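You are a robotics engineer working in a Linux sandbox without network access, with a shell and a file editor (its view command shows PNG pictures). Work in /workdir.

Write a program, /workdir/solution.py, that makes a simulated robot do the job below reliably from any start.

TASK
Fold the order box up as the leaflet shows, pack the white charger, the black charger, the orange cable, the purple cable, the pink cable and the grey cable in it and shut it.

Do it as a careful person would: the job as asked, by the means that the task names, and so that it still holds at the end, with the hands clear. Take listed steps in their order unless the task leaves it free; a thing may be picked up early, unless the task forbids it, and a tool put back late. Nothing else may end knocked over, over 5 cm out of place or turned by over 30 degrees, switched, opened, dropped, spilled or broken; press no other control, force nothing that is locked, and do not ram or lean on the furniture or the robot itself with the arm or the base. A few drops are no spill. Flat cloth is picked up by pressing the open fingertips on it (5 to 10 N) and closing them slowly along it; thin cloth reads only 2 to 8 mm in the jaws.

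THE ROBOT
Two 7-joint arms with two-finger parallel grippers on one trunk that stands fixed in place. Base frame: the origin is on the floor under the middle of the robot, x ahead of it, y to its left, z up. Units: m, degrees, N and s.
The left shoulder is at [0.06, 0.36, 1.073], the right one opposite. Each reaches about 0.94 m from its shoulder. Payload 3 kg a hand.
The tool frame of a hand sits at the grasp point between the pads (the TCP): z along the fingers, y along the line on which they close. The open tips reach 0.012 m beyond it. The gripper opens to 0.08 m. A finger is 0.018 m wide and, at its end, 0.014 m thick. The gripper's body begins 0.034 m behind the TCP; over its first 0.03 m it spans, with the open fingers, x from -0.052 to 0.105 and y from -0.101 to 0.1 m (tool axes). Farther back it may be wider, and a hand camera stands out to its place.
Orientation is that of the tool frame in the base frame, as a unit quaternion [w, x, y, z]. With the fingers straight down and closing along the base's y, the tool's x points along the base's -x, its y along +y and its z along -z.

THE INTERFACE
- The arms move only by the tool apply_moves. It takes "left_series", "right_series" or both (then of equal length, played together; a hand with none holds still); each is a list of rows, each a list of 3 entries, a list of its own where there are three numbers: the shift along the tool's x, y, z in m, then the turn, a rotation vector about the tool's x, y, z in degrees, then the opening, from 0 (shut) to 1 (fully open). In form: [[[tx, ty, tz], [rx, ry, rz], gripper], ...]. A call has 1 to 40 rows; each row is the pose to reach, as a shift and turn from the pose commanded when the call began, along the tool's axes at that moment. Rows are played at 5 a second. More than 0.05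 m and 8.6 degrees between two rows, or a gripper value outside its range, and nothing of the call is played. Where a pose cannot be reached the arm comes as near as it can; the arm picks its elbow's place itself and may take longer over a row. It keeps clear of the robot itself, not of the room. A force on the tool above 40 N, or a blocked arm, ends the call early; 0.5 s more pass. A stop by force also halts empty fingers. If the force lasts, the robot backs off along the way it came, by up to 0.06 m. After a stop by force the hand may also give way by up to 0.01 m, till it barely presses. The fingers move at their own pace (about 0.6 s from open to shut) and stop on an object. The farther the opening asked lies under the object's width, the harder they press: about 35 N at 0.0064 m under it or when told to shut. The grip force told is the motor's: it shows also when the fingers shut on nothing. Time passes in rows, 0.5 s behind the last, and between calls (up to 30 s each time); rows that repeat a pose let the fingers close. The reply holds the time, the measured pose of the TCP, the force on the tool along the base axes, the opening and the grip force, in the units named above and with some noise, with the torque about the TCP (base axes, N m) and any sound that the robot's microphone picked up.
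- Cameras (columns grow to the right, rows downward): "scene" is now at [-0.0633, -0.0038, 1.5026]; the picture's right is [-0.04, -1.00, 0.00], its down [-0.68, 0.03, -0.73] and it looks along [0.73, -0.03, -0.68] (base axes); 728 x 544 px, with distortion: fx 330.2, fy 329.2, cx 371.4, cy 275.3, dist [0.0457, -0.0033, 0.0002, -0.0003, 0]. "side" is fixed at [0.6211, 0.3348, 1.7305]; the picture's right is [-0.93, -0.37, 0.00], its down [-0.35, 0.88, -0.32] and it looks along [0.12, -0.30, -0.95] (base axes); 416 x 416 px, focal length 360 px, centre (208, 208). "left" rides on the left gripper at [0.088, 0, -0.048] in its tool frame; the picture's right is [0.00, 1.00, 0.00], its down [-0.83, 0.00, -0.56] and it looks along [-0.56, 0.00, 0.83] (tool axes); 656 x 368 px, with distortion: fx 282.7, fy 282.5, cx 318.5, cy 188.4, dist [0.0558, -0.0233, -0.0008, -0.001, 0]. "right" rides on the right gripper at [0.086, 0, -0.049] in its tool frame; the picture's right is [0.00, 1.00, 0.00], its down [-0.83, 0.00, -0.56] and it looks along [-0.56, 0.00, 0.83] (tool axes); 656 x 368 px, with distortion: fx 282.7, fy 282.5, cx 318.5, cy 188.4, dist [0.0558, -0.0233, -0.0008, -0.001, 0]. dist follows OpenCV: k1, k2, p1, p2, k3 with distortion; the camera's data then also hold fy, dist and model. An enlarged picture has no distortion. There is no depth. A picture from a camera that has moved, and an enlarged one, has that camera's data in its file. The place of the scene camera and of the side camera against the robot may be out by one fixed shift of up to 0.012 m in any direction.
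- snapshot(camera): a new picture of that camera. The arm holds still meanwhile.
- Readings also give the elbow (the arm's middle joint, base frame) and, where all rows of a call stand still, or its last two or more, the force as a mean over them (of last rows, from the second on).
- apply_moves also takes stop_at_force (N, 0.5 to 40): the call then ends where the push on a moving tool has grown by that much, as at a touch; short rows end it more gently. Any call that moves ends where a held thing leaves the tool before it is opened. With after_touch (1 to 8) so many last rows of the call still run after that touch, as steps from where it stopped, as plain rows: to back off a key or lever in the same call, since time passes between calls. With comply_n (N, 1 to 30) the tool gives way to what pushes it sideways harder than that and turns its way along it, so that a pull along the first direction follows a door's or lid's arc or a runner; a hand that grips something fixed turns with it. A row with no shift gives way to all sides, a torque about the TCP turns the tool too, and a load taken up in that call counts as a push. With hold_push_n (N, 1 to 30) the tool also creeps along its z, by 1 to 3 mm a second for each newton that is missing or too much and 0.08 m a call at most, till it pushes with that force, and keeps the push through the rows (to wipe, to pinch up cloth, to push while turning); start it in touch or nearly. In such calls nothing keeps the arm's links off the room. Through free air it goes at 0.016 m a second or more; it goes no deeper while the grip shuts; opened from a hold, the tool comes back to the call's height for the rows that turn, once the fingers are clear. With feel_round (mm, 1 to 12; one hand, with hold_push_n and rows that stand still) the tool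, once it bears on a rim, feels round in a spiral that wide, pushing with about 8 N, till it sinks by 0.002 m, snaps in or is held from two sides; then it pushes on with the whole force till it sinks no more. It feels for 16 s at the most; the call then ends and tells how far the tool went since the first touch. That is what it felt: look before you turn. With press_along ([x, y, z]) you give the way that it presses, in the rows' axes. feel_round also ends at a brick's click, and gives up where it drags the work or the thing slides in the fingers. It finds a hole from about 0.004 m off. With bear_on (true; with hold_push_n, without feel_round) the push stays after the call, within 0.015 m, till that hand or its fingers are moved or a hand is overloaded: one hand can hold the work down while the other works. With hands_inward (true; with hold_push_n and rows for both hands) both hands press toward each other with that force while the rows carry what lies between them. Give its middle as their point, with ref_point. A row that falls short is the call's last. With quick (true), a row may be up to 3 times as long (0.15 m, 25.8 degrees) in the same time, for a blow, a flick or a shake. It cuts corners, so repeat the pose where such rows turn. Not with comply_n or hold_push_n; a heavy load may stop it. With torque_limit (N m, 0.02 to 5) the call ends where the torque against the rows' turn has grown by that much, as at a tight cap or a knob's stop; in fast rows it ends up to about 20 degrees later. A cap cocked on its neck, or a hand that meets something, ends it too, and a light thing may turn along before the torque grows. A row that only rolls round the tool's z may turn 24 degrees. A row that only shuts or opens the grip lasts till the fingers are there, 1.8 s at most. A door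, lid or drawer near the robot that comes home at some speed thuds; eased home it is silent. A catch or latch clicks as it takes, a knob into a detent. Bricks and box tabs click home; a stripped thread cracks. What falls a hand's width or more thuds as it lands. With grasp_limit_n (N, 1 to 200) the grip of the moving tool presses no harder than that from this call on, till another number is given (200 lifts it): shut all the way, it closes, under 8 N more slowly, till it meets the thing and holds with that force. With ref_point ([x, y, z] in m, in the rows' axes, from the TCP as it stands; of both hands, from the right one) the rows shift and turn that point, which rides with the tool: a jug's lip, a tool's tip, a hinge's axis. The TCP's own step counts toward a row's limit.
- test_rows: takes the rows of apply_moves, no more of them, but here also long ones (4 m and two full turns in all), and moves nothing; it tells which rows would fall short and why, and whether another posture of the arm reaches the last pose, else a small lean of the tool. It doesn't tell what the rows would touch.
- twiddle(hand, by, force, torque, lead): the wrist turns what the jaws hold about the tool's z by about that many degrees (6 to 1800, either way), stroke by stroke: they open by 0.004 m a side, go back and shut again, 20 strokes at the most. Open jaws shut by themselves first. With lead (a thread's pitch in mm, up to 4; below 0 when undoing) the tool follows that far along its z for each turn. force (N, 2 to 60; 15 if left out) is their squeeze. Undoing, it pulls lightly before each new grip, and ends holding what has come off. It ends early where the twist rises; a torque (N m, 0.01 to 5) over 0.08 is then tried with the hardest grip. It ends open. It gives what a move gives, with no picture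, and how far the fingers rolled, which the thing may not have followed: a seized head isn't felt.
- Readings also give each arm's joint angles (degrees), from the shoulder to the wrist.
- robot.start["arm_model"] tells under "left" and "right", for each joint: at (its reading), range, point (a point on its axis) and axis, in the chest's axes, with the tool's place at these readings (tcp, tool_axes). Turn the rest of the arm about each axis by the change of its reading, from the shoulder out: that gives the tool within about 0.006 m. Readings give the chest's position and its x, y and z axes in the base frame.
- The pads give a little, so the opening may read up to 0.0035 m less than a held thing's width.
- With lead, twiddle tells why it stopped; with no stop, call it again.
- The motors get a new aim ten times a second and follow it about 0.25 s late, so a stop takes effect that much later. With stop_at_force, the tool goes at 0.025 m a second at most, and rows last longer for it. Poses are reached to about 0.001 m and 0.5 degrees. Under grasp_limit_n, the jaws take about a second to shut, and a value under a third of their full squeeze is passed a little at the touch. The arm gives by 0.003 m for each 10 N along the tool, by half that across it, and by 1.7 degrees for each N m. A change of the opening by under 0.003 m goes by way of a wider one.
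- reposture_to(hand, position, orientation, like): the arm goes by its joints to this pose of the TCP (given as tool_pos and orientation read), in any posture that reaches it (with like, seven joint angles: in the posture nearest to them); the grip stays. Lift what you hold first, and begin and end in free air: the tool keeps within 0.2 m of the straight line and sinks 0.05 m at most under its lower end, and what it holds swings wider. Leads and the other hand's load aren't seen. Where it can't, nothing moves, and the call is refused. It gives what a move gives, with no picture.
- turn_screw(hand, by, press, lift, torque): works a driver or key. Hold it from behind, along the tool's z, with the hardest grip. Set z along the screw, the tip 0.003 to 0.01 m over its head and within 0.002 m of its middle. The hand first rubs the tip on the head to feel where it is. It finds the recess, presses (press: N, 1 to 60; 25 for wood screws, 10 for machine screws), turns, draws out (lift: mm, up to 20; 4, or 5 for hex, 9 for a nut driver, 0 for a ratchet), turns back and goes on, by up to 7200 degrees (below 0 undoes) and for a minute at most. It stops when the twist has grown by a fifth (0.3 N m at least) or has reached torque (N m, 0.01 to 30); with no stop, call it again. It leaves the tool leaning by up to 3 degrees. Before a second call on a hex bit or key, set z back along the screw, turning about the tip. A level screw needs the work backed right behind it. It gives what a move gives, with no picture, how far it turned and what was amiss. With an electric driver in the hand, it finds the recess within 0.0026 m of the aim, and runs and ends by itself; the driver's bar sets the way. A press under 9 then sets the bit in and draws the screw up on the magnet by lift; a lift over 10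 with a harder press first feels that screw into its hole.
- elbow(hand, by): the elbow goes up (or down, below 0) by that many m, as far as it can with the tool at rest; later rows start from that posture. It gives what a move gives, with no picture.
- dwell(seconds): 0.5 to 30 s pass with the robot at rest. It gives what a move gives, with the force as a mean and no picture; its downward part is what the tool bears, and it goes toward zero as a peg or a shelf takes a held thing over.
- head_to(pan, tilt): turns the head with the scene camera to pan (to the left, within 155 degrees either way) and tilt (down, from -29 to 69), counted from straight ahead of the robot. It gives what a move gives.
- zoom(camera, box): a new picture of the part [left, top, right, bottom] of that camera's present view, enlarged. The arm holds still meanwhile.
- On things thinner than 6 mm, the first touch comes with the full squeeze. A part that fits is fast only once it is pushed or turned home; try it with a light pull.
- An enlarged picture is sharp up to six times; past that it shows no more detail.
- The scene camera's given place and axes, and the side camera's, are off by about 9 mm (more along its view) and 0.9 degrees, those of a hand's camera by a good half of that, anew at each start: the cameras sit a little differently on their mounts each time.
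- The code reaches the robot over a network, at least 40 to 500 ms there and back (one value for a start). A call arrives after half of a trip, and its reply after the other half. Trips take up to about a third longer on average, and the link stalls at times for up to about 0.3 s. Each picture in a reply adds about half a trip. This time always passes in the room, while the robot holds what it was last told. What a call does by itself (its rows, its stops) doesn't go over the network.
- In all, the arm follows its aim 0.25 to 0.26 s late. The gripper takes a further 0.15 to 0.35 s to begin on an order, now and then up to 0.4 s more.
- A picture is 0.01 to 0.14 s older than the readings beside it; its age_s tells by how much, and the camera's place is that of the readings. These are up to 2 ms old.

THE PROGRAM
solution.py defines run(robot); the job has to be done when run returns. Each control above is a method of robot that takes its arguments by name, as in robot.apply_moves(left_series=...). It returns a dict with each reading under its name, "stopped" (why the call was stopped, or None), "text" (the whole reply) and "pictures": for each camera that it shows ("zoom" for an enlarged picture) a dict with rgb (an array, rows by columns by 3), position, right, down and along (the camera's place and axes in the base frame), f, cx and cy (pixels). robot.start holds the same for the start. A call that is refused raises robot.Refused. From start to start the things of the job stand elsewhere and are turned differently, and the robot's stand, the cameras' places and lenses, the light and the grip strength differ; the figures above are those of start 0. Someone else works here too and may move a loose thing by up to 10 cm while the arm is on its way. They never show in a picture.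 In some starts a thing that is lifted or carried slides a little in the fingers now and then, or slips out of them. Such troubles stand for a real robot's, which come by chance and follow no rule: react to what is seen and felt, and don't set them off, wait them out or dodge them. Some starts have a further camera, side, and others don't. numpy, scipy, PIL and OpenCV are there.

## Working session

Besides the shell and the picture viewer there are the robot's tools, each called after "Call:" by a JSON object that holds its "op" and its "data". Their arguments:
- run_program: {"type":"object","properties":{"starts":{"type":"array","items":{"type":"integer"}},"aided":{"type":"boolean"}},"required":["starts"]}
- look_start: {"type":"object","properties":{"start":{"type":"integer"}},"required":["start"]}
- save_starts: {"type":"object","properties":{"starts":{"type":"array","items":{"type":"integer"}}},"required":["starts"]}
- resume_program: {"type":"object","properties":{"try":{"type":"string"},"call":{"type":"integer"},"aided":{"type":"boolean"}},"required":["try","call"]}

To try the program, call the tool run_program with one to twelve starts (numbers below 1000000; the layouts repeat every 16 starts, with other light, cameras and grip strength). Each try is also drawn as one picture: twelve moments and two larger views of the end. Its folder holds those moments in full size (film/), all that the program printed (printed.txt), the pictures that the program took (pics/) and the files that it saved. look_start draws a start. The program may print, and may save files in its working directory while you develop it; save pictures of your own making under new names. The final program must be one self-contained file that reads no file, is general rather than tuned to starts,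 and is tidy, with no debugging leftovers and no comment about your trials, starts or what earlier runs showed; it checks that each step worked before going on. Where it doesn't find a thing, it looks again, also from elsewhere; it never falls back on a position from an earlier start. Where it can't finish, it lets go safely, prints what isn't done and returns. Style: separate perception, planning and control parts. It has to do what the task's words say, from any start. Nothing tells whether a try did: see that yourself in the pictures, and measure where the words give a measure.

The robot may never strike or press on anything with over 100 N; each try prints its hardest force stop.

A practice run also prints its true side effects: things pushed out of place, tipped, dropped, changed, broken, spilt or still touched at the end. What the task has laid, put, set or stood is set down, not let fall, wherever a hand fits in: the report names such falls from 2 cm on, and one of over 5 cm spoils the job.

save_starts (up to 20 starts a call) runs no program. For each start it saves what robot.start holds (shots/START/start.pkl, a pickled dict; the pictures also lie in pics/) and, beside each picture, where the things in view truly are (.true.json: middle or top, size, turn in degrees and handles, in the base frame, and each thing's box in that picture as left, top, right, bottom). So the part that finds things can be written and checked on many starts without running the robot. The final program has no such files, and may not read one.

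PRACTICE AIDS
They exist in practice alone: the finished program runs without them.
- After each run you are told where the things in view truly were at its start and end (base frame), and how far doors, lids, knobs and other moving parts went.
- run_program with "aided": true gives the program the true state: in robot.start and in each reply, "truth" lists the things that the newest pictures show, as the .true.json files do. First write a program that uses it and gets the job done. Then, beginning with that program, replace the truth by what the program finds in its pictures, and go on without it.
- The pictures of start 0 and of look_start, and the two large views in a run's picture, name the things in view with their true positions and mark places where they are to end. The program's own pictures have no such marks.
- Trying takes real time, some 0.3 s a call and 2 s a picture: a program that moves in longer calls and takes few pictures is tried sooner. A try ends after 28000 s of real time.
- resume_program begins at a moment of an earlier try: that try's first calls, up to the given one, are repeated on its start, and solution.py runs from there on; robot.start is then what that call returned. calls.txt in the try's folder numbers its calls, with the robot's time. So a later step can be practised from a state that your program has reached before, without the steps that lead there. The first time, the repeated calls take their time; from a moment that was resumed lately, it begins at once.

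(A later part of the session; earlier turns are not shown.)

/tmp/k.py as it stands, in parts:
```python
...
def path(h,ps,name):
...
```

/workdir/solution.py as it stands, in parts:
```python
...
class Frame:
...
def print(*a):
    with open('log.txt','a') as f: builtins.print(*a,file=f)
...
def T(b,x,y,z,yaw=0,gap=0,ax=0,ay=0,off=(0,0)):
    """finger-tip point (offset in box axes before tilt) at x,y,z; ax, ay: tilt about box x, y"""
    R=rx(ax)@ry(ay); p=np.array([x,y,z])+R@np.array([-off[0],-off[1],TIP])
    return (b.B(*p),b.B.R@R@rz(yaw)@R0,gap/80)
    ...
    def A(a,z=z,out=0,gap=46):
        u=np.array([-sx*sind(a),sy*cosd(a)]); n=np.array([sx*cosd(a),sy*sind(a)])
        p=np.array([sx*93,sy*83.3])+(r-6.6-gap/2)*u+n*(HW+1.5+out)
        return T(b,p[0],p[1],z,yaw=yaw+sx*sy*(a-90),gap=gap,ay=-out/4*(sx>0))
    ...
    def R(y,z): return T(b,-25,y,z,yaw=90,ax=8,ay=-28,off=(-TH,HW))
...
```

```bash
cd /workdir; for r in runs/01[3-9]* runs/02* runs/03[0-5]*; do echo "== $r $(head -c 100 $r/calls.txt | head -1) ... $(tail -1 $r/calls.txt) $( (cat $r/log.txt 2>/dev/null || cat $r/printed.txt) | awk '{printf "%s ",$1}' | cut -c1-250)"; done
```

```text
== runs/013_start2 1 2.6 s apply_moves ... 34 58.1 s zoom hold drag t=11.8 t=17.4 hold pre up 30 60 txt: STOP 90 txt: STOP 110 txt: STOP fin txt: STOP rel txt: STOP t=39.2 hold txt: STOP txt: STOP pre txt: STOP up txt: STOP 30 60 90 110 fin rel t=58.0 
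== runs/014_start2 1 2.6 s apply_moves ... 68 60.9 s test_rows {'gap': hold drag {'gap': hold drag {'gap': hold drag {'gap': hold drag {'gap': hold drag {'gap': hold drag {'gap': hold drag {'stopped': 0 0 0 0 0 0 0 0 0 0 0 0 -90 -90 -90 -90 -90 -90 -90 -90 -90 -90 -90 -90 -180 -180 -180 -180 -180 -180 -180 -180 
== runs/015_start2 1 2.6 s apply_moves ... 55 72.8 s test_rows hold drag STOP hold drag hold drag hold drag hold drag t=42.3 down in142 in140 in138 up in136 in134 in132 in130 a45 a60 a75 a90 a100 STOP a110 rel 0 0 0 -10 -10 -10 -20 -20 -20 -30 -30 -30 
== runs/016_start2 1 2.6 s apply_moves ... 72 185.1 s apply_moves st J a95 J dwell rel a95 J rel a95 J rel a120 J rel a135 J rel a150 J rel a165 J rel STOP a178 J STOP rel STOP a178 J dwell STOP rel 
== runs/017_start2 1 2.6 s apply_moves ... 100 227.0 s snapshot t=156.1 hold ear0 ear90 eartop earrel ear0 ear90 eartop earrel t=190.0 hold ear0 ear90 eartop earrel ear0 ear90 eartop earrel t=226.7 
== runs/018_start2 1 2.6 s apply_moves ... 137 274.8 s snapshot over z12 z8 z5 z2 z-1 pre up 30 60 90 q(-90, q(-76, q(-62, q(-53, q(-53, q(-63, q(-72, q(-78, pinch open end 
== runs/019_start2 1 2.6 s apply_moves ... 151 300.6 s snapshot st x94 rel x92 rel x90 rel over z12 z8 z5 z2 z-1 z-4 z-7 pre 9 18 30 45 60 90 q(-90, q(-76, q(-62, q(-53, q(-53, q(-63, q(-72, q(-78, pinch open end 
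== runs/020_start2 1 2.6 s apply_moves ... 134 274.8 s snapshot st over z pre b30 b80 th30 th60 th90 q(-52, q(-48, q(-51, q(-61, q(-71, q(-78, pinch open end 
== runs/021_start2 1 2.6 s apply_moves ... 115 257.6 s snapshot t=156.0 hold STOP hook g26 rel g20 rel g14 rel g8 rel g0 rel txt: STOP txt: STOP hook g10 rel t=220.1 hold hook g10 rel hook g10 rel t=257.3 
== runs/022_start2 1 2.6 s apply_moves ... 118 263.2 s snapshot t=156.4 hold e90 hook g26 rel g20 rel g14 rel g8 rel g0 rel txt: STOP txt: STOP STOP hook g10 rel t=223.2 hold e90 hook g10 rel e90 hook g10 rel t=262.9 
== runs/023_start2 1 2.6 s apply_moves ... 133 281.3 s snapshot t=156.4 hold e90 hook g10 rel e90 hook g10 rel t=195.2 hold e90 hook g10 rel e90 hook g10 rel over z pre 9 18 30 45 60 90 q(-90, q(-76, q(-60, q(-50, q(-51, q(-61, q(-71, q(-78, pinch open end 
== runs/024_start2 1 2.6 s apply_moves ... 141 293.0 s snapshot low b75 th15 th30 th45 th60 th75 th90 q(-52, q(-48, q(-51, STOP q(-61, STOP q(-71, q(-78, pinch open end 
== runs/025_start2 1 2.6 s apply_moves ... 151 309.0 s snapshot s open low p-64 24.8 p-68 22.6 p-72 21.7 p-76 25.8 p-80 24.6 p-84 24.2 pinch 23.0 open 
== runs/026_start2 1 2.6 s apply_moves ... 151 309.9 s snapshot s open low low p-68 12.8 p-72 23.5 p-76 21.4 p-80 21.7 p-84 27.0 pinch 23.1 open 
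== runs/027_start2 1 2.6 s apply_moves ... 144 301.9 s snapshot s open p0 27.2 open 
== runs/028_start2 1 2.6 s apply_moves ... 148 304.4 s snapshot s open p 27.2 z14 z10 z6 open open 
== runs/029_start2 1 2.6 s apply_moves ... 157 314.5 s zoom s open p 25.4 open z14 z10 z6 STOP z2 z-2 shut up open 
== runs/030_start2 1 2.6 s apply_moves ... 156 314.0 s zoom s open p time_s: left_tool_pos: left_orientation: left_force: left_mean left_ft_torque: left_finger_gap: left_grip_force: left_joint left_elbow: right_tool_pos: right_orientation: right_force: right_mean right_ft_torque: right_finger_gap: right_grip_
== runs/031_start2 1 2.6 s apply_moves ... 154 314.2 s zoom s open p light 8.4 z14 z10 z6 txt: z2 z-2 z-5 open up 
== runs/032_start2 1 2.6 s apply_moves ... 173 354.8 s snapshot s txt: STOP moved at [-64.9, pinched txt: bw90 [-53.2, txt: fl119 [-49.1, rel free 
== runs/033_start2 1 2.6 s apply_moves ... 165 335.8 s snapshot s [-40.7, moved at [-36.0, pinched txt: bw90 [-18.4, no 
== runs/034_start2 1 2.6 s apply_moves ... 185 387.2 s snapshot s [-40.7, moved at [-35.8, pinched bw90 [-18.4, no fl119 [-16.3, bw,lid rel free bw,lid [-0.1, [-47.2, wings w105 [0.5, rel w105 [32.6, rel end bw,lid 
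== runs/035_start2 1 2.6 s apply_moves ... 232 494.4 s snapshot s txt: STOP gap gap white white {'whi': gap black black {'whi': gap orange orange {'whi': gap gap purple purple {'whi': gap pink pink {'whi': gap grey grey {'whi': 
```

```bash
cd /workdir; f(){ (cat $1/log.txt 2>/dev/null || cat $1/printed.txt) | sed -E 's/\.0\b//g; s/, /,/g; s/ tilt 0//; s/ (BW|LID|LW|RW|FL)=-?0//g' | cut -c1-210; }; f runs/015_start2 | sed -n 12,30p | sed -E 's/ (LFE|RFE|LBE|RBE|FW|WT|IW)=-?0//g'; f runs/016_start2 | sed -E 's/ (LFE|RFE|LBE|RBE|FW|WT|IW)=-?0//g' | sed -n '1,2p;13,26p'; f runs/023_start2 | sed -n 1,32p;  f runs/024_start2| sed -E 's/ (LS|RS|LBE|RBE)=-?[0-9]+//g'; f runs/031_start2| sed -E 's/ (LS|RS|LBE|RBE)=-?[0-9]+//g'
```

```text
 t=42.3 box=[0,0,2] 17 | LS=0 RS=0 | l:[149.9,21,62.2] F[0.4,0.5,-0.1] g80 r:[-169.4,-1.1,72.2] F[-0.3,0.2,-0.7] g0.2
down t=45.6 box=[0,0,2] 17 | LS=0 RS=0 | l:[156.3,20.4,13.1] F[-0.4,-0.2,1.8] g79.9 r:[-154.3,19.8,13.4] F[-0.2,0.6,0.2] g79.8
in142 t=47.5 box=[1,-0,2] 17 | LS=-0 RS=0 | l:[150.4,20.6,13.1] F[3.3,0.5,3.7] g80 r:[-148.1,19.9,12.3] F[-0.5,0.2,0] g79.8
in140 t=49.1 box=[1,1,2] 17 | LS=-1 RS=0 | l:[150.3,20.5,13.2] F[4.9,1.3,1.8] g80 r:[-147.8,20.2,11.6] F[-5.8,-0.4,1.6] g79.8
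in138 t=50.7 box=[1,1,2] 17 | LS=-2 RS=0 | l:[149.7,21,13.2] F[9.9,0.3,0.5] g80 r:[-147.9,20.5,11.1] F[-10.1,-1.1,2.7] g79.8
up t=52.7 box=[1,1,15] 17 | LS=2 RS=1 BW=-2 | l:[150,21.1,28.1] F[10.2,0,-0.2] g80 r:[-147.6,20.4,25.7] F[-10.6,-0.4,-0.3] g79.8
in136 t=54.2 box=[2,2,14] 17 tilt 1 | LS=4 RS=3 BW=-2 | l:[149.9,22.5,30.4] F[15.2,0.3,-0.3] g80 r:[-147.3,21.3,26.6] F[-15.2,-0,-0.4] g79.8
in134 t=55.8 box=[2,2,13] 17 tilt 1 | LS=8 RS=7 BW=-2 | l:[149.8,22.7,32.4] F[18.4,0.2,0] g80 r:[-147,21.4,28] F[-18.2,-0.2,-0.6] g79.8
in132 t=57.4 box=[2,2,9] 17 tilt 1 | LS=15 RS=15 BW=-1 | l:[148.2,23,35.9] F[20.2,-0.3,-0.1] g80 r:[-145.6,21,29.7] F[-20.4,-0.5,-0.6] g79.8
in130 t=59 box=[3,1,1] 17 | LS=25 RS=32 | l:[144.1,22.3,39.7] F[16.1,1.8,4] g80 r:[-141.6,21.1,33] F[-16.9,-0.4,1.9] g79.8
a45 t=60.8 box=[3,1,1] 17 | LS=44 RS=50 | l:[135.9,21.6,49.1] F[10.5,1.8,6.5] g80 r:[-133.9,21.4,45.1] F[-14.8,-0.3,7.5] g79.8
a60 t=62.6 box=[4,1,1] 17 | LS=58 RS=68 | l:[123.8,20.3,53.6] F[5.6,0.7,3.4] g80 r:[-123.8,20.5,51.5] F[-7.8,1.7,4.8] g79.8
a75 t=64.4 box=[6,1,1] 17 | LS=73 RS=85 | l:[111.4,20.3,56.4] F[3.4,-0,0.1] g80 r:[-110.7,20.1,55.8] F[-4.3,0.3,2.4] g79.8
a90 t=66.6 box=[7,1,1] 17 | LS=86 RS=99 | l:[101.4,19.6,56] F[3.6,0.2,0.3] g80 r:[-98.6,20.2,57.5] F[-3.2,-0.3,1.1] g79.8
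a100 t=68.8 box=[6,1,1] 17 | LS=95 RS=107 | l:[94.3,19.8,57.2] F[3,0.2,0.8] g80 r:[-92,20.5,55.8] F[-3.4,0.1,0.8] g79.8
   STOP stopped in row 2 (left hand): the arm was blocked (hand on something outside); the commanded pose is now the m
a110 t=69.6 box=[6,1,1] 17 | LS=94 RS=106 | l:[95.2,20.3,57.9] F[3.3,0.3,0.2] g80 r:[-92.8,20.6,55.5] F[-2.6,-0.3,0.3] g79.8
rel t=71.9 box=[3,0,2] 17 | LS=50 RS=58 | l:[133.2,19.1,56.7] F[0,-0.6,0.2] g80 r:[-132.3,19.4,57.3] F[-0.1,-0.3,-0.1] g79.8
0 0 left hand would fall short: row 6,7,8 (row 6: the arm would meet the other arm; short by 0.01 m and 0 degrees; no clear posture reaches the last p
st t=75.7 box=[0,0,2] 17 | LS=50 RS=58 | l:[137,36.3,46.7] F[-0.1,0.1,-0] g80.1 r:[-139.2,-34.7,46.1] F[-0.1,-0.3,0.3] g79.7
   J [-17.7,80.4,64.5,64.3,-60.7,77.3,-124.1] [31.3,30.2,4,128.2,-23.4,13.2,39.8]
a120 t=126.9 box=[6,2,1] 18 | LS=109 RS=129 | l:[84.7,36.4,44] F[3.6,0.2,0.4] g80.1 r:[-87.2,-34.7,45.7] F[-3.8,-0.2,1.4] g79.6
   J [-18,83.1,67.5,63.2,-52,87.1,-125] [50.2,37.3,-18.1,124.1,-31.6,-4.5,52.5]
rel t=130.1 box=[4,2,2] 17 | LS=56 RS=67 | l:[129.3,34.9,50.4] F[-0.1,-0.1,-0.1] g80.1 r:[-130.9,-33.7,47.6] F[0.2,-0,-0] g79.7
a135 t=133.6 box=[5,3,1] 18 | LS=127 RS=138 RFE=-3 RBE=-5 | l:[78.4,35.5,38.9] F[5,0,4.6] g79.8 r:[-78.1,-33.9,38.8] F[-3.7,-0.5,1.2] g79.6
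   J [-15.4,85,67.2,57.6,-48.5,91.2,-127.7] [59.3,42.5,-28.3,122.7,-34.1,-11.7,60.2]
rel t=137 box=[3,2,2] 17 | LS=66 RS=75 RFE=-1 RBE=-1 | l:[128.9,34.9,49.4] F[0.2,-0,0] g79.9 r:[-130.5,-32.2,49.7] F[-0.1,0.1,-0.1] g79.8
a150 t=140.6 box=[3,3,1] 18 | LS=140 RS=143 LFE=-8 RFE=-11 RBE=-16 | l:[74.8,35.3,34.9] F[9.2,0.7,11.4] g79.9 r:[-74.2,-33.4,32.5] F[-10.4,-3.2,7.6] g78.9
   J [-15.6,84.9,66.6,58.5,-48,90.5,-127.2] [60,44.6,-30.3,120.5,-40.6,-12.6,67.6]
rel t=143.9 box=[4,3,1] 18 | LS=74 RS=80 LFE=-1 RFE=-1 LBE=-1 RBE=-4 | l:[128.7,35.3,49.3] F[0.1,-0,0] g80 r:[-129.7,-34.7,48.8] F[-0.3,0.2,0] g79.8
a165 t=147.7 box=[2,4,1] 18 | LS=145 RS=146 LFE=-18 RFE=-18 RBE=-26 | l:[72.3,36.7,32.5] F[10.8,3.8,24.4] g79.7 r:[-70.5,-33.5,31.4] F[-20.4,-4.2,23.7] g79.1
   J [-16.6,85.3,67.3,59.9,-49,90,-126.5] [60.3,45.8,-31.8,118.2,-47.8,-12.7,74.8]
rel t=151.5 box=[2,4,1] 17 | LS=81 RS=84 LFE=-5 RFE=-8 LBE=-6 RBE=-11 | l:[129.3,35.7,47.4] F[0.2,0.2,0.1] g80.1 r:[-129.4,-34,48.6] F[-0.3,-0.1,-0.3] g79.7
   STOP stopped in row 14 (right hand): the force on the tool passed its limit at 47 N (the readings are from after th
a178 t=154.8 box=[3,2,1] 19 | LS=141 RS=142 LFE=-13 RFE=-16 RBE=-18 | l:[74.9,35.2,34.2] F[3.9,0.9,3.5] g79.7 r:[-71.9,-33.7,34.2] F[-3.4,0,6.4] g79.4
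 t=156.4 box=[0,0,1] 17 | LS=81 LFE=-5 LBE=-6 RBE=-11 | l:[-1.8,191,81.5] F[0.6,0.1,0.2] g70.3 r:[-129.5,-120.2,91.8] F[0.3,0.5,0.9] g39.8
hold t=160.2 box=[0,0,2] 17 | LFE=-5 LBE=-6 RBE=-11 | l:[-0.8,182.4,16.5] F[-0.8,-1,12.2] g70.3 r:[-129.7,-120.3,91.9] F[0.3,0.2,0] g39.8
e90 t=167.8 box=[0,0,2] 17 | LS=88 LFE=92 FW=0 WT=0 | l:[-0.7,182.5,16.5] F[-0.7,-0.8,12.2] g70.3 r:[-83.5,-93.6,28.5] F[-0.4,-0.6,-0] g45.9
hook t=169.9 box=[0,0,2] 17 | LS=86 LFE=147 FW=0 WT=0 | l:[-0.7,182.5,16.5] F[-0.6,-0.8,12.2] g70.3 r:[-81.8,-57.8,28.4] F[0.3,-0.4,0.4] g26.6
g10 t=171.9 box=[0,0,2] 18 | LS=88 LFE=172 LBE=-6 FW=0 | l:[-0.7,182.6,16.5] F[-0.3,-1,12.3] g70.3 r:[-89.2,-47.9,29] F[-1,0.4,0.2] g9.8
rel t=174.9 box=[0,0,2] 18 | LS=80 LFE=92 FW=-0 WT=0 IW=0 | l:[-0.7,182.6,16.5] F[-0.5,-0.4,12.2] g70.3 r:[-82,-104.8,29] F[-0.1,0,-0.1] g49.5
e90 t=184.5 box=[0,0,2] 17 | RS=88 RFE=91 FW=-0 WT=0 IW=0 | l:[-0.7,182.6,16.5] F[-0.2,-0.4,12] g70.6 r:[81.2,-93.6,28.5] F[0,-0.6,-0.2] g46.5
hook t=187.1 box=[0,0,2] 17 | RS=88 RFE=146 FW=-0 WT=0 | l:[-0.7,182.6,16.5] F[-0.5,-0.8,12.4] g70.6 r:[80.6,-57.8,27.3] F[0.2,-0,-0] g27
g10 t=189.1 box=[0,0,2] 17 | RS=92 RFE=172 RBE=-11 FW=-0 | l:[-0.8,182.6,16.5] F[-0.8,-1,12.9] g70.6 r:[87.2,-48.8,27.2] F[2.2,-1.2,0.2] g9.6
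rel t=192.1 box=[-2,-0,2] 17 | RS=82 RFE=92 FW=-0 WT=0 IW=0 | l:[-1.1,182.8,16.5] F[-0.5,-1,12.6] g70.6 r:[80.6,-106,27.3] F[-0,0,-0.1] g49.7
 t=195.2 box=[0,0,1] 17 | LFE=92 RFE=92 FW=-0 WT=0 IW=0 | l:[1.5,190.8,88.6] F[-0.4,1,0.7] g77.6 r:[2.7,-167.9,83.5] F[-0.4,0.2,-0.2] g69.6
hold t=198.9 box=[0,0,2] 17 | LFE=92 RFE=92 FW=-0 WT=-0 IW=0 | l:[1.2,190.8,88.7] F[0.1,-0,-0.2] g77.6 r:[-1,-158.5,16.1] F[0.3,1.5,11.7] g69.5
e90 t=207.6 box=[0,0,2] 17 | LS=86 LFE=92 RFE=92 LBE=90 FW=-0 WT=-0 IW=0 | l:[-82.6,93.4,29] F[-0.1,0.6,0.2] g46.3 r:[-1,-158.5,16.1] F[0.6,1.7,11] g69.5
hook t=209.8 box=[1,-1,2] 17 | LS=87 LFE=92 RFE=92 LBE=145 FW=0 WT=-0 IW=0 | l:[-80.9,58.1,29.3] F[-0.5,0.3,0.2] g27.5 r:[-0.9,-158.8,16.1] F[0.6,1.5,10.9] g69.6
g10 t=211.7 box=[1,-1,2] 17 | LS=90 LFE=92 RFE=92 LBE=172 FW=-0 WT=-0 IW=0 | l:[-87.1,47.3,27.8] F[-2,1.7,-0.2] g9.4 r:[-0.6,-159.4,16.5] F[0.7,0.7,11.1] g69.6
rel t=215.2 box=[3,-1,2] 16 | LS=80 LFE=92 RFE=92 LBE=92 FW=-0 WT=-0 IW=0 | l:[-80.5,105.5,29.1] F[-0.2,0,-0] g49.6 r:[-0.5,-159.1,16.5] F[1.4,1.5,11] g69.6
e90 t=224.6 box=[3,-1,2] 16 | RS=87 LFE=92 RFE=92 RBE=89 FW=0 WT=-0 IW=0 | l:[82.8,93.8,28.9] F[-0.1,0.7,0.4] g45.4 r:[-0.7,-159.3,16.5] F[0.8,1.1,11] g69.6
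hook t=227.3 box=[2,-2,2] 17 | RS=88 LFE=92 RFE=92 RBE=146 FW=0 WT=-0 IW=0 | l:[82,56.1,28.9] F[0,0.1,0.6] g27.1 r:[-1,-159.8,16.5] F[-0.2,0.1,11.3] g69.6
g10 t=229.8 box=[0,-2,2] 17 | RS=91 LFE=92 RFE=92 RBE=171 FW=0 WT=-0 IW=0 | l:[88.1,46.6,28.8] F[1.5,2.7,-0.2] g9.6 r:[-1.2,-160.6,16.3] F[-1.3,-1.7,11.9] g69.5
rel t=233.3 box=[0,-2,2] 17 | RS=82 LFE=92 RFE=92 RBE=93 FW=0 WT=-0 IW=0 | l:[81.3,104.8,30.2] F[0.1,-0.2,0.1] g49.9 r:[-1.2,-160.6,16.3] F[-1,-1.4,11.9] g69.5
over t=238.2 box=[0,0,2] 17 | LS=80 RS=82 LBE=92 RBE=93 FW=0 WT=-0 IW=0 | l:[-0.2,81.3,37.1] F[0.6,-1,0.2] g0.1 r:[-0.3,-206,28.2] F[0.3,0.2,-1.7] g0.1
z t=242.4 box=[-1,0,1] 17 | LS=88 RS=87 LBE=105 RBE=104 FW=0 WT=-0 IW=0 | l:[-1.2,72.3,16.5] F[-1.2,1.9,24.8] g0.1 r:[-0.6,-205.9,28.5] F[0.2,0,0.1] g0.1
pre t=245.4 box=[-1,0,1] 17 | LS=88 RS=87 LBE=105 RBE=104 FW=-0 WT=-0 IW=0 | l:[-1.2,72.2,16.5] F[-1.1,2,24.7] g0.1 r:[-0.3,-203.5,13.5] F[-2,-5.6,2.8] g0.1
9 t=247.2 box=[-1,0,1] 17 | LS=88 RS=87 LBE=105 RBE=104 FW=5 WT=3 IW=3 | l:[-1.2,72.3,16.5] F[-1.7,2.8,24.7] g0.1 r:[-0.9,-203.9,26.1] F[2.2,-5.3,0.5] g0.1
18 t=249.3 box=[-2,1,1] 17 | LS=88 RS=88 LBE=105 RBE=104 FW=9 WT=9 IW=8 | l:[-1.1,72.4,16.5] F[-1.2,3,25] g0.1 r:[-0.9,-202.1,37.1] F[-0.3,-6.4,0.7] g0.1
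30 t=251.1 box=[-1,0,1] 17 | LS=88 RS=88 LBE=105 RBE=104 FW=8 WT=25 IW=15 | l:[-1,72.7,16.5] F[-1.7,4.3,25.6] g0.1 r:[0.1,-190.8,49.6] F[-0.9,-7.8,3] g0.1
45 t=252.9 box=[-1,0,1] 17 | LFE=92 RFE=92 LBE=105 RBE=104 FW=4 WT=62 IW=16 | l:[-1,72.7,16.5] F[-1.7,3.7,24.9] g0.1 r:[-0.4,-163.8,60.8] F[2.5,-3.3,2.6] g0.1
60 t=254.7 box=[-1,0,1] 17 | LFE=92 RFE=92 LBE=105 RBE=104 FW=11 WT=69 IW=13 | l:[-1,72.7,16.5] F[-1.5,3.4,25.5] g0.1 r:[-0.9,-146.2,72.5] F[-0.2,-2.1,0.6] g0.1
90 t=257 box=[-1,0,1] 17 | LFE=92 RFE=92 LBE=105 RBE=104 FW=-0 WT=34 IW=3 | l:[-1.1,72.6,16.5] F[-1.6,3,24.8] g0.1 r:[-0.8,-125.3,91.1] F[0.2,0.1,-0.1] g45.3
q(-90,-135,86,15) t=259.5 box=[-1,0,1] 17 | LFE=92 RFE=92 LBE=105 RBE=104 FW=-0 WT=34 IW=3 | l:[-1,72.6,16.5] F[-1.3,3.1,24.8] g0.1 r:[-2.3,-116.1,92] F[0,0.1,-0.2] g46
q(-76,-122,79,15) t=261.8 box=[-1,0,1] 17 | LFE=92 RFE=92 LBE=105 RBE=104 FW=-0 WT=34 IW=3 | l:[-1,72.6,16.5] F[-0.9,2.5,24.7] g0.1 r:[-0.9,-102.2,84.7] F[-0,0,0] g47.1
q(-60,-106,68,15) t=264.3 box=[-1,0,1] 17 | LFE=92 RFE=92 LBE=105 RBE=105 FW=-0 WT=34 IW=3 | l:[-1,72.5,16.5] F[-1,2.6,25] g0.1 r:[-1.9,-86.7,72.6] F[0.2,0.1,0] g47.1
low t=259.1 box=[0,0,1] 17 | FW=-0 WT=34 IW=3 | l:[0.7,72.3,16.6] F[-1,2.7,24.4] g0 r:[-0.4,-223.3,24.1] F[-1,0.1,0.1] g30.3
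b75 t=262.3 box=[0,0,1] 17 | LFE=92 RFE=92 FW=2 WT=67 IW=11 | l:[0.7,72.4,16.6] F[-1.2,3.5,25.1] g0 r:[-0.1,-177.9,40.9] F[1.4,-2.3,1.7] g29.6
th15 t=264.1 box=[0,0,1] 17 | LFE=92 RFE=92 FW=16 WT=65 IW=10 | l:[0.7,72.4,16.6] F[-1.1,3.4,25.3] g0 r:[-0.5,-168.8,52.1] F[-0.2,-2.6,-0.7] g32.2
th30 t=265.8 box=[0,0,1] 17 | LFE=92 RFE=92 FW=32 WT=64 IW=10 | l:[0.7,72.3,16.6] F[-1,2.7,24.8] g0 r:[-0.8,-155.7,64.2] F[0.8,-2.7,0.2] g35.1
th45 t=267.7 box=[0,0,1] 17 | LFE=92 RFE=92 FW=48 WT=62 IW=10 | l:[0.7,72.3,16.6] F[-1,3.1,24.8] g0 r:[-1.1,-141.1,72.2] F[-1.5,-2.6,1.1] g37.5
th60 t=269.5 box=[0,0,1] 17 | LFE=92 RFE=92 FW=63 WT=60 IW=9 | l:[0.7,72.2,16.6] F[-0.8,2.7,25.2] g0 r:[-0.6,-124.1,75.8] F[-0.8,-2.1,0.6] g40.2
th75 t=272.1 box=[0,0,1] 17 | LFE=92 RFE=92 FW=77 WT=57 IW=9 | l:[0.7,72.2,16.6] F[-0.7,2.7,24.8] g0 r:[-0,-108,75.5] F[-0.2,-1,1.7] g42.5
th90 t=274.5 box=[0,0,1] 17 | LFE=92 RFE=92 FW=89 WT=62 IW=10 | l:[0.7,72.2,16.6] F[-0.7,2.8,24.9] g0 r:[-0,-91.4,69] F[1.1,-1.1,1.8] g45.1
q(-52,-94,62,15) t=276.8 box=[0,0,1] 17 | LFE=92 RFE=92 FW=90 WT=64 IW=10 | l:[0.7,72.1,16.6] F[-0.6,2.6,24.7] g0 r:[-0,-75,69.3] F[0.1,-0.1,2.3] g43.8
q(-48,-90,53,15) t=278.9 box=[0,0,1] 17 | LFE=93 RFE=93 FW=91 WT=72 IW=16 | l:[0.8,72.1,16.6] F[-0.6,2.4,24.6] g0 r:[-0.5,-72.7,61.5] F[2.4,-2.2,4.4] g43.1
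q(-51,-89,39,15) t=281.2 box=[0,0,1] 17 | LFE=94 RFE=94 FW=90 WT=80 IW=34 | l:[1,72,16.8] F[0.3,1.6,24.4] g0 r:[-0.6,-71.7,47.1] F[1.2,-0.9,5.2] g39.8
   STOP stopped in row 4 (right hand): the held thing left the tool; the commanded pose is now the measured one
q(-61,-89,27,10) t=282.7 box=[-1,1,1] 17 | LFE=89 RFE=89 FW=88 WT=81 IW=57 | l:[1.6,71.9,16.8] F[1.1,-1.3,0.2] g0 r:[-0.2,-76.7,43] F[0.2,1.7,2.5] g28.9
   STOP stopped in row 6 (right hand): the held thing left the tool; the commanded pose is now the measured one
q(-71,-89,23,5) t=284.5 box=[0,0,1] 17 | LFE=90 RFE=90 FW=88 WT=88 IW=68 | l:[1.2,71.6,17.2] F[0,-0.2,1.9] g0 r:[0.6,-79.1,36.7] F[-1.2,-0.1,7] g21.8
q(-78,-88,21,0) t=286.4 box=[1,-3,1] 17 | LFE=90 RFE=90 FW=89 WT=87 IW=76 | l:[1.2,71.6,17.2] F[-0,0.2,0.2] g0 r:[1.8,-83.4,37.3] F[0.5,2.4,6.9] g17.1
pinch t=288.1 box=[1,-3,1] 17 | LFE=90 RFE=90 FW=89 WT=87 IW=77 | l:[1.2,71.6,17.2] F[0,0.1,0.1] g0 r:[1.7,-83.5,37.3] F[0.6,1.9,7.4] g16.7
open t=290.9 box=[1,-3,1] 17 | LFE=89 RFE=89 FW=88 WT=77 IW=72 | l:[1.2,71.4,17.2] F[0,-0.1,0.1] g0 r:[2.1,-83.5,39.1] F[-0.2,0.9,2.1] g31.9
end t=292.8 box=[-1,-84,50] 17 tilt 12 | LFE=89 RFE=89 FW=85 WT=66 IW=61 BW=2 | l:[0.8,74.9,121.9] F[-0.1,0.1,0.1] g0 r:[-0.6,-150,112.2] F[0.3,-0.1,-0.2] g32
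s t=290.9 box=[0,0,1] 17 | FW=88 WT=77 IW=72 | l:[0.4,74.8,17.1] F[0,-0.1,0.2] g0 r:[1.3,-79.8,39.3] F[-0.2,0.8,2] g31.8
open t=295.8 box=[-2,-3,1] 17 | FW=88 WT=82 IW=75 | l:[0.1,136,81.1] F[-0.1,0.2,-0.1] g79.8 r:[-1.2,-77.7,24.7] F[-0,-0.6,2.3] g27.9
p t=297.9 box=[-2,1,1] 17 | FW=90 WT=70 IW=110 | l:[-0,136.1,81.1] F[-0.1,0.1,0.1] g79.8 r:[-1.4,-82.5,24.3] F[-0,0.8,2.8] g9.6
light t=299.5 box=[-2,1,1] 17 | FW=90 WT=70 IW=110 | l:[-0,136.1,81.1] F[-0.3,-0.1,-0] g79.8 r:[-1.4,-82.3,24.2] F[-0.3,-0.3,2.8] g9.5
8.4
z14 t=301.1 box=[-2,1,1] 17 | FW=90 WT=71 IW=109 | l:[-0,136.1,81.2] F[-0.1,-0.3,0.1] g79.8 r:[-1.4,-82.3,24.1] F[-1.3,0.5,8.2] g9.5
z10 t=302.6 box=[-2,1,1] 17 | FW=90 WT=74 IW=106 | l:[-0.1,136.1,81.2] F[0.1,-0.1,-0.2] g79.8 r:[-0.9,-82.2,21.4] F[-0.3,-0.2,12.2] g9.5
z6 t=304.2 box=[-2,1,1] 17 | FW=90 WT=79 IW=102 | l:[-0.2,136.1,81.3] F[-0.2,-0.4,0.2] g79.8 r:[-0.9,-82.2,19.9] F[-1.1,0.3,16.1] g9.5
   txt: ['heard: click,click']
z2 t=305.8 box=[-2,1,1] 17 | FW=90 WT=80 IW=100 | l:[-0.3,136.2,81.4] F[-0.1,0,-0.1] g79.8 r:[-0.7,-82.2,19.6] F[-5.4,-0.8,22.9] g9.5
z-2 t=307.3 box=[-2,1,1] 17 | FW=90 WT=82 IW=98 | l:[-0.5,136.3,81.7] F[-0.1,0.1,0.2] g79.8 r:[-0.5,-82.1,19.4] F[-9.9,-1.4,31.1] g9.5
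z-5 t=308.7 box=[-2,2,2] 17 | FW=90 WT=88 IW=93 | l:[-0.5,136.3,81.8] F[-0,0.1,0] g79.8 r:[-0.2,-82.3,19] F[-12,0.1,34.6] g9.6
open t=311.7 box=[-1,0,2] 17 | LFE=90 RFE=90 FW=89 WT=88 IW=91 | l:[0.3,136,81.3] F[-0.1,0,-0.1] g79.8 r:[0.3,-83.6,19.1] F[-0.1,-0.1,1.2] g23.7
up t=314.1 box=[-2,1,2] 17 | LFE=90 RFE=90 FW=89 WT=89 IW=90 | l:[0.3,136,81.3] F[-0,0.2,0.1] g79.8 r:[-1.7,-83.2,22.2] F[0.3,-0.1,0] g23.7
```

```bash
mkdir -p /workdir/src; cd /workdir; cat > src/a_geometry.py <<'E'
"""Folds the order box, packs the chargers and the cables and shuts it.

Lengths are in mm and angles in degrees. Heights called z are counted from the table
top. The box frame sits under the middle of the box's base, with y towards the lid.
"""
import re
from collections import namedtuple

import cv2
import numpy as np
from scipy.spatial.transform import Rotation

# ======================================================================================
# Geometry
# ======================================================================================

HANDS = ("left", "right")
X, Y, Z = np.eye(3)
FINGERS_DOWN = np.diag([-1.0, 1.0, -1.0])
TIP = 12.2            # from the TCP to the finger tips
FINGER_HALF = 8.6     # half the width of a finger
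FINGER_THICK = 13.3
FULL_GAP = 80.0

Pose = namedtuple("Pose", "p R gap")


class Failed(Exception):
    """A step did not work."""


def sin(degrees):
    return np.sin(np.radians(degrees))


def cos(degrees):
    return np.cos(np.radians(degrees))


def heading(v):
    return float(np.degrees(np.arctan2(v[1], v[0])))


def towards(degrees):
    return np.array([cos(degrees), sin(degrees)])


def wrap(degrees, period=360.0):
    return (degrees + period / 2) % period - period / 2


def unit(v):
    return np.asarray(v, float) / np.linalg.norm(v)


def turn(axis, degrees):
    x, y, z = unit(axis)
    k = np.array([[0, -z, y], [z, 0, -x], [-y, x, 0]])
    return np.eye(3) + sin(degrees) * k + (1 - cos(degrees)) * k @ k


def turn_vector(R):
    return np.degrees(Rotation.from_matrix(R).as_rotvec())


def between(a, b, share):
    swing = Rotation.from_rotvec(np.radians(turn_vector(a.R.T @ b.R)) * share)
    return Pose(a.p + (b.p - a.p) * share, a.R @ swing.as_matrix(),
                a.gap + (b.gap - a.gap) * share)


def shifted(pose, shift):
    return pose._replace(p=pose.p + shift)


class Frame:
    """A level frame that lies on the table."""

    def __init__(self, x, y, height, yaw=0.0):
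        self.origin = np.array([x, y, height], float)
        self.xy = self.origin[:2]
        self.yaw = float(yaw)
        self.R = turn(Z, yaw)

    def to_base(self, points):
        return self.origin + np.asarray(points, float) @ self.R.T

    def from_base(self, points):
        return (np.asarray(points, float) - self.origin) @ self.R

    def moved(self, x=0.0, y=0.0, yaw=0.0):
        return Frame(*self.to_base([x, y, 0]), self.yaw + yaw)

    def blend(self, other, share):
        return Frame(*(self.origin + (other.origin - self.origin) * share),
                     self.yaw + wrap(other.yaw - self.yaw) * share)

    def near(self, other, distance, angle):
        return (np.linalg.norm(self.xy - other.xy) <= distance
                and abs(wrap(self.yaw - other.yaw)) <= angle)

    def down(self, x, y, z, yaw=0.0, gap=0.0, about_x=0.0, about_y=0.0, edge=(0, 0)):
        """Pose of a hand that points down, leaning about the frame's x and y axes.

        The point of the tips that lies `edge` beside their middle is put at (x, y, z).
        At yaw 0 the fingers close along y and the camera is on the side of -x.
        """
        lean = turn(X, about_x) @ turn(Y, about_y)
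        tcp = np.array([x, y, z]) + lean @ [-edge[0], -edge[1], TIP]
        return Pose(self.to_base(tcp), self.R @ lean @ turn(Z, yaw) @ FINGERS_DOWN, gap)

    def aimed(self, tips, along, camera_side, gap):
        """Pose of a hand whose fingers end at `tips` and point `along`."""
        z = unit(along)
        x = unit(camera_side - z * (z @ camera_side))
        return Pose(self.to_base(tips - z * TIP),
                    self.R @ np.stack([x, np.cross(z, x), z], axis=1), gap)


E
cat > src/d_control.py <<'E'
# ======================================================================================
# Control
# ======================================================================================

class Stopped(Failed):
    """A move ended before its last row."""


class Arms:
    """Plays absolute way points on the robot and keeps track of what it was told."""

    ROWS_A_CALL = 40

    def __init__(self, robot):
        self.robot = robot
        self.reply = robot.start
        self.told = {hand: self.pose(hand) for hand in HANDS}
        self.heard = []

    def pose(self, hand):
        w, x, y, z = self.reply[hand + "_orientation"]
        return Pose(np.array(self.reply[hand + "_tool_pos"]) * 1000,
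                    Rotation.from_quat([x, y, z, w]).as_matrix(), self.gap(hand))

    def gap(self, hand):
        return float(np.clip(self.reply[hand + "_finger_gap"] * 1000, 0, FULL_GAP))

    def force(self, hand):
        return np.array(self.reply.get(hand + "_mean force", self.reply[hand + "_force"]))

    def joints(self, hand):
        return np.array(self.reply[hand + "_joint angles"])

    def call(self, control, **arguments):
        reply = getattr(self.robot, control)(**arguments)
        if "left_tool_pos" in reply:
            self.reply = reply
        self.heard += [line for line in reply["text"].split("\n") if line.startswith("heard")]
        return reply

    def reposture(self, hand, pose, like):
        x, y, z, w = Rotation.from_matrix(pose.R).as_quat()
        try:
            reply = self.call("reposture_to", hand=hand, position=(pose.p / 1000).tolist(),
                              orientation=[float(v) for v in (w, x, y, z)],
                              like=[float(v) for v in like])
        except self.robot.Refused as refusal:
            raise Stopped(str(refusal)) from refusal
        if reply["stopped"]:
            self._adopt_measured(HANDS)
            raise Stopped(reply["stopped"])
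        self.told[hand] = pose._replace(gap=self.told[hand].gap)

    def move(self, step=40.0, swing=8.0, settle=0, carrying=False, **arguments):
        """Moves through the way points given as `left` and `right`.

        A row is at most `step` mm and `swing` degrees long, and `settle` rows stand
        still at the end. The robot also stops where card springs out from between the
        fingers; unless something is being carried, the move then goes on.
        """
        paths = {hand: list(arguments.pop(hand)) for hand in HANDS if hand in arguments}
        rows = self._rows(paths, step, swing)
        rows += [rows[-1]] * settle
        aims = dict(self.told)
        restarts = 0
        while rows:
            part = rows[:self.ROWS_A_CALL]
            series = {hand + "_series": [self._relative(hand, row[hand]) for row in part]
                      for hand in part[0]}
            reply = self.call("apply_moves", **series, **arguments)
            self.told.update(part[-1])
            if reply["stopped"]:
                self._adopt_measured(HANDS)
                row = re.search(r"row (\d+).*left the tool", reply["stopped"])
                restarts += 1
                if carrying or not row or restarts > 8:
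                    raise Stopped(reply["stopped"])
                rest = rows[min(int(row.group(1)), len(rows)) - 1:]
                rows = self._rows({hand: [r.get(hand, aims[hand]) for r in rest]
                                   for hand in HANDS}, 1.5 * step, 8.4)
            elif "out of reach" in reply["text"]:
                self._adopt_measured(part[0])
                raise Stopped("a pose is out of reach")
            else:
                rows = rows[len(part):]

    def grip(self, settle=3, **arguments):
        """Sets the opening of the hands given as `left` and `right`."""
        for hand in HANDS:
            if hand in arguments:
                arguments[hand] = [self.told[hand]._replace(gap=arguments[hand])]
        self.move(settle=settle, **arguments)

    def _rows(self, paths, step, swing):
        step = min(step, 48.0)
        count = max(len(path) for path in paths.values())
        now = {hand: self.told[hand] for hand in paths}
        rows = []
        for i in range(count):
            goal = {hand: path[min(i, len(path) - 1)] for hand, path in paths.items()}
            pieces = int(np.ceil(max(
                max(np.linalg.norm(goal[hand].p - now[hand].p) / step,
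                    np.linalg.norm(turn_vector(now[hand].R.T @ goal[hand].R)) / swing, 0.5)
                for hand in paths)))
            rows += [{hand: between(now[hand], goal[hand], (k + 1) / pieces) for hand in paths}
                     for k in range(pieces)]
            now = goal
        return rows

    def _relative(self, hand, pose):
        told = self.told[hand]
        return [(told.R.T @ (pose.p - told.p) / 1000).tolist(),
                turn_vector(told.R.T @ pose.R).tolist(),
                float(np.clip(pose.gap / FULL_GAP, 0, 1))]

    def _adopt_measured(self, hands):
        for hand in hands:
            self.told[hand] = self.pose(hand)._replace(gap=self.told[hand].gap)


E
cat > dev/dbg.py <<'E'
import builtins, pickle, time
np.set_printoptions(precision=2,suppress=True,linewidth=220)
def log(*a):
    with open('log.txt','a') as f: builtins.print(*a,file=f)
SH={'left side':'LS','right side':'RS','left front ear':'LFE','right front ear':'RFE','left back ear':'LBE','right back ear':'RBE','front wall':'FW','wall top':'WT','inner wall':'IW','back wall':'BW','lid':'LID','left lid wing':'LW','right lid wing':'RW','lid flap':'FL'}
TRUTH={}
def note_truth(r):
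    for t in r.get('truth') or []: TRUTH[t['name'].replace('order box ','')]=t
_call=Arms.call
COUNT=[0]
def dbg_call(self,control,**a):
    import sys
    r=_call(self,control,**a); note_truth(r); COUNT[0]+=1
    f=sys._getframe(1); names=[]
    while f is not None and len(names)<2:
        n=f.f_code.co_name
        if n not in('move','grip','call','reposture','picture','<listcomp>','<lambda>','run','<module>'): names.append(f'{n}:{f.f_lineno}')
        f=f.f_back
    t={x['name'].replace('order box ',''):x for x in r.get('truth') or []}
    s=' '.join(f"{SH[n]}={t[n]['now']:.0f}" for n in SH if n in t and abs(t[n]['now'])>1.5)
    bx=TRUTH.get('order box'); hs=''
    B=Frame(bx['centre'][0]*1000,bx['centre'][1]*1000,740,bx['yaw']) if bx else Frame(0,0,740)
    if control in('snapshot','zoom'):
        key='zoom' if control=='zoom' else a['camera']
        p=dict(r['pictures'][key]); p['rgb']=cv2.imencode('.png',p['rgb'])[1]
        pickle.dump(dict(pic=p,camera=a['camera'],reply={k:v for k,v in self.reply.items() if k not in('pictures','truth','arm_model')},truth=dict(TRUTH),fresh=list(t),where=names),open(f"v{COUNT[0]:03d}_{a['camera']}.pkl",'wb'))
        hs=a['camera']
    else:
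        for h in HANDS:
            F=self.force(h)
            if h+'_series' in a or a.get('hand')==h or np.linalg.norm(F)>2.5:
                hs+=f" {h[0]}:{','.join(f'{v:.0f}' for v in B.from_base(self.pose(h).p))} F{','.join(f'{v:.0f}' for v in B.R.T@F+0.0)} g{self.gap(h):.1f}"
                if control=='reposture_to' or JOINTS: hs+=' J'+','.join(f'{v:.0f}' for v in self.joints(h))
    box=f"B{B.xy[0]:.0f},{B.xy[1]:.0f},{B.yaw:.0f}"+(f" tilt{bx['tilt']}" if bx['tilt'] else '') if 'order box' in t else ''
    log(f"{COUNT[0]} t{self.reply['time_s']:.0f} {'<'.join(names)} {box} {s} |{hs}".replace('-0,','0,').replace('-0 ','0 '))
    extra=[l for l in r['text'].split('\n') if not l.startswith(('left_','right_','chest','head','time','left joints allow','stops so far','right joints allow'))]
    if extra and control not in('snapshot','zoom'): log('    !!',[e[:220] for e in extra])
    return r
JOINTS=False
Arms.call=dbg_call
E
cat > dev/c1.py <<'E'
def run(robot):
    note_truth(robot.start); A=Arms(robot); table=Frame(0,0,740)
    A.call('snapshot',camera='scene')
    bx=TRUTH['order box']; B=Frame(bx['centre'][0]*1000,bx['centre'][1]*1000,740,bx['yaw'])
    SHO={'left':np.array([60,360.]),'right':np.array([60,-360.])}
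    def view(h,xy,yaw,z):
        p=np.array(xy[:2])-0.3*z*towards(yaw); d=p-SHO[h]; n=np.linalg.norm(d)
        if n>750: p=SHO[h]+d*750/n
        return table.down(*p,z,yaw,80)
    park={'left':table.down(330,620,300,0,80),'right':table.down(330,-620,300,0,80)}
    A.move(left=[park['left']],right=[park['right']],settle=1)
    A.call('head_to',pan=0,tilt=45)
    p=A.call('snapshot',camera='scene')['pictures']['scene']
    A.call('zoom',camera='scene',box=[p['cx']-230,p['cy']-130,p['cx']+110,p['cy']+124])
    A.call('zoom',camera='scene',box=[p['cx']-60,p['cy']-95,p['cx']+200,p['cy']+99])
    for h,yaws,at in(('left',(10,-50,-110),(0,74,0)),('right',(-10,50,110),(0,-90,0))):
        for y in yaws:
            A.move(**{h:[view(h,B.to_base(at),y,200)]},settle=1); A.call('snapshot',camera=h)
        if h=='left': A.move(left=[park['left']])
    A.move(right=[view('right',(720,-200),0,280)],settle=1); A.call('snapshot',camera='right')
    for n in ('white charger','grey cable'):
        A.move(right=[view('right',np.array(TRUTH[n]['centre'])*1000,0,100)],settle=1); A.call('snapshot',camera='right')
    log(TRUTH.get('box leaflet'))
E
cat src/a_geometry.py src/d_control.py dev/dbg.py dev/c1.py > solution.py
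```

```text
(no output)
```

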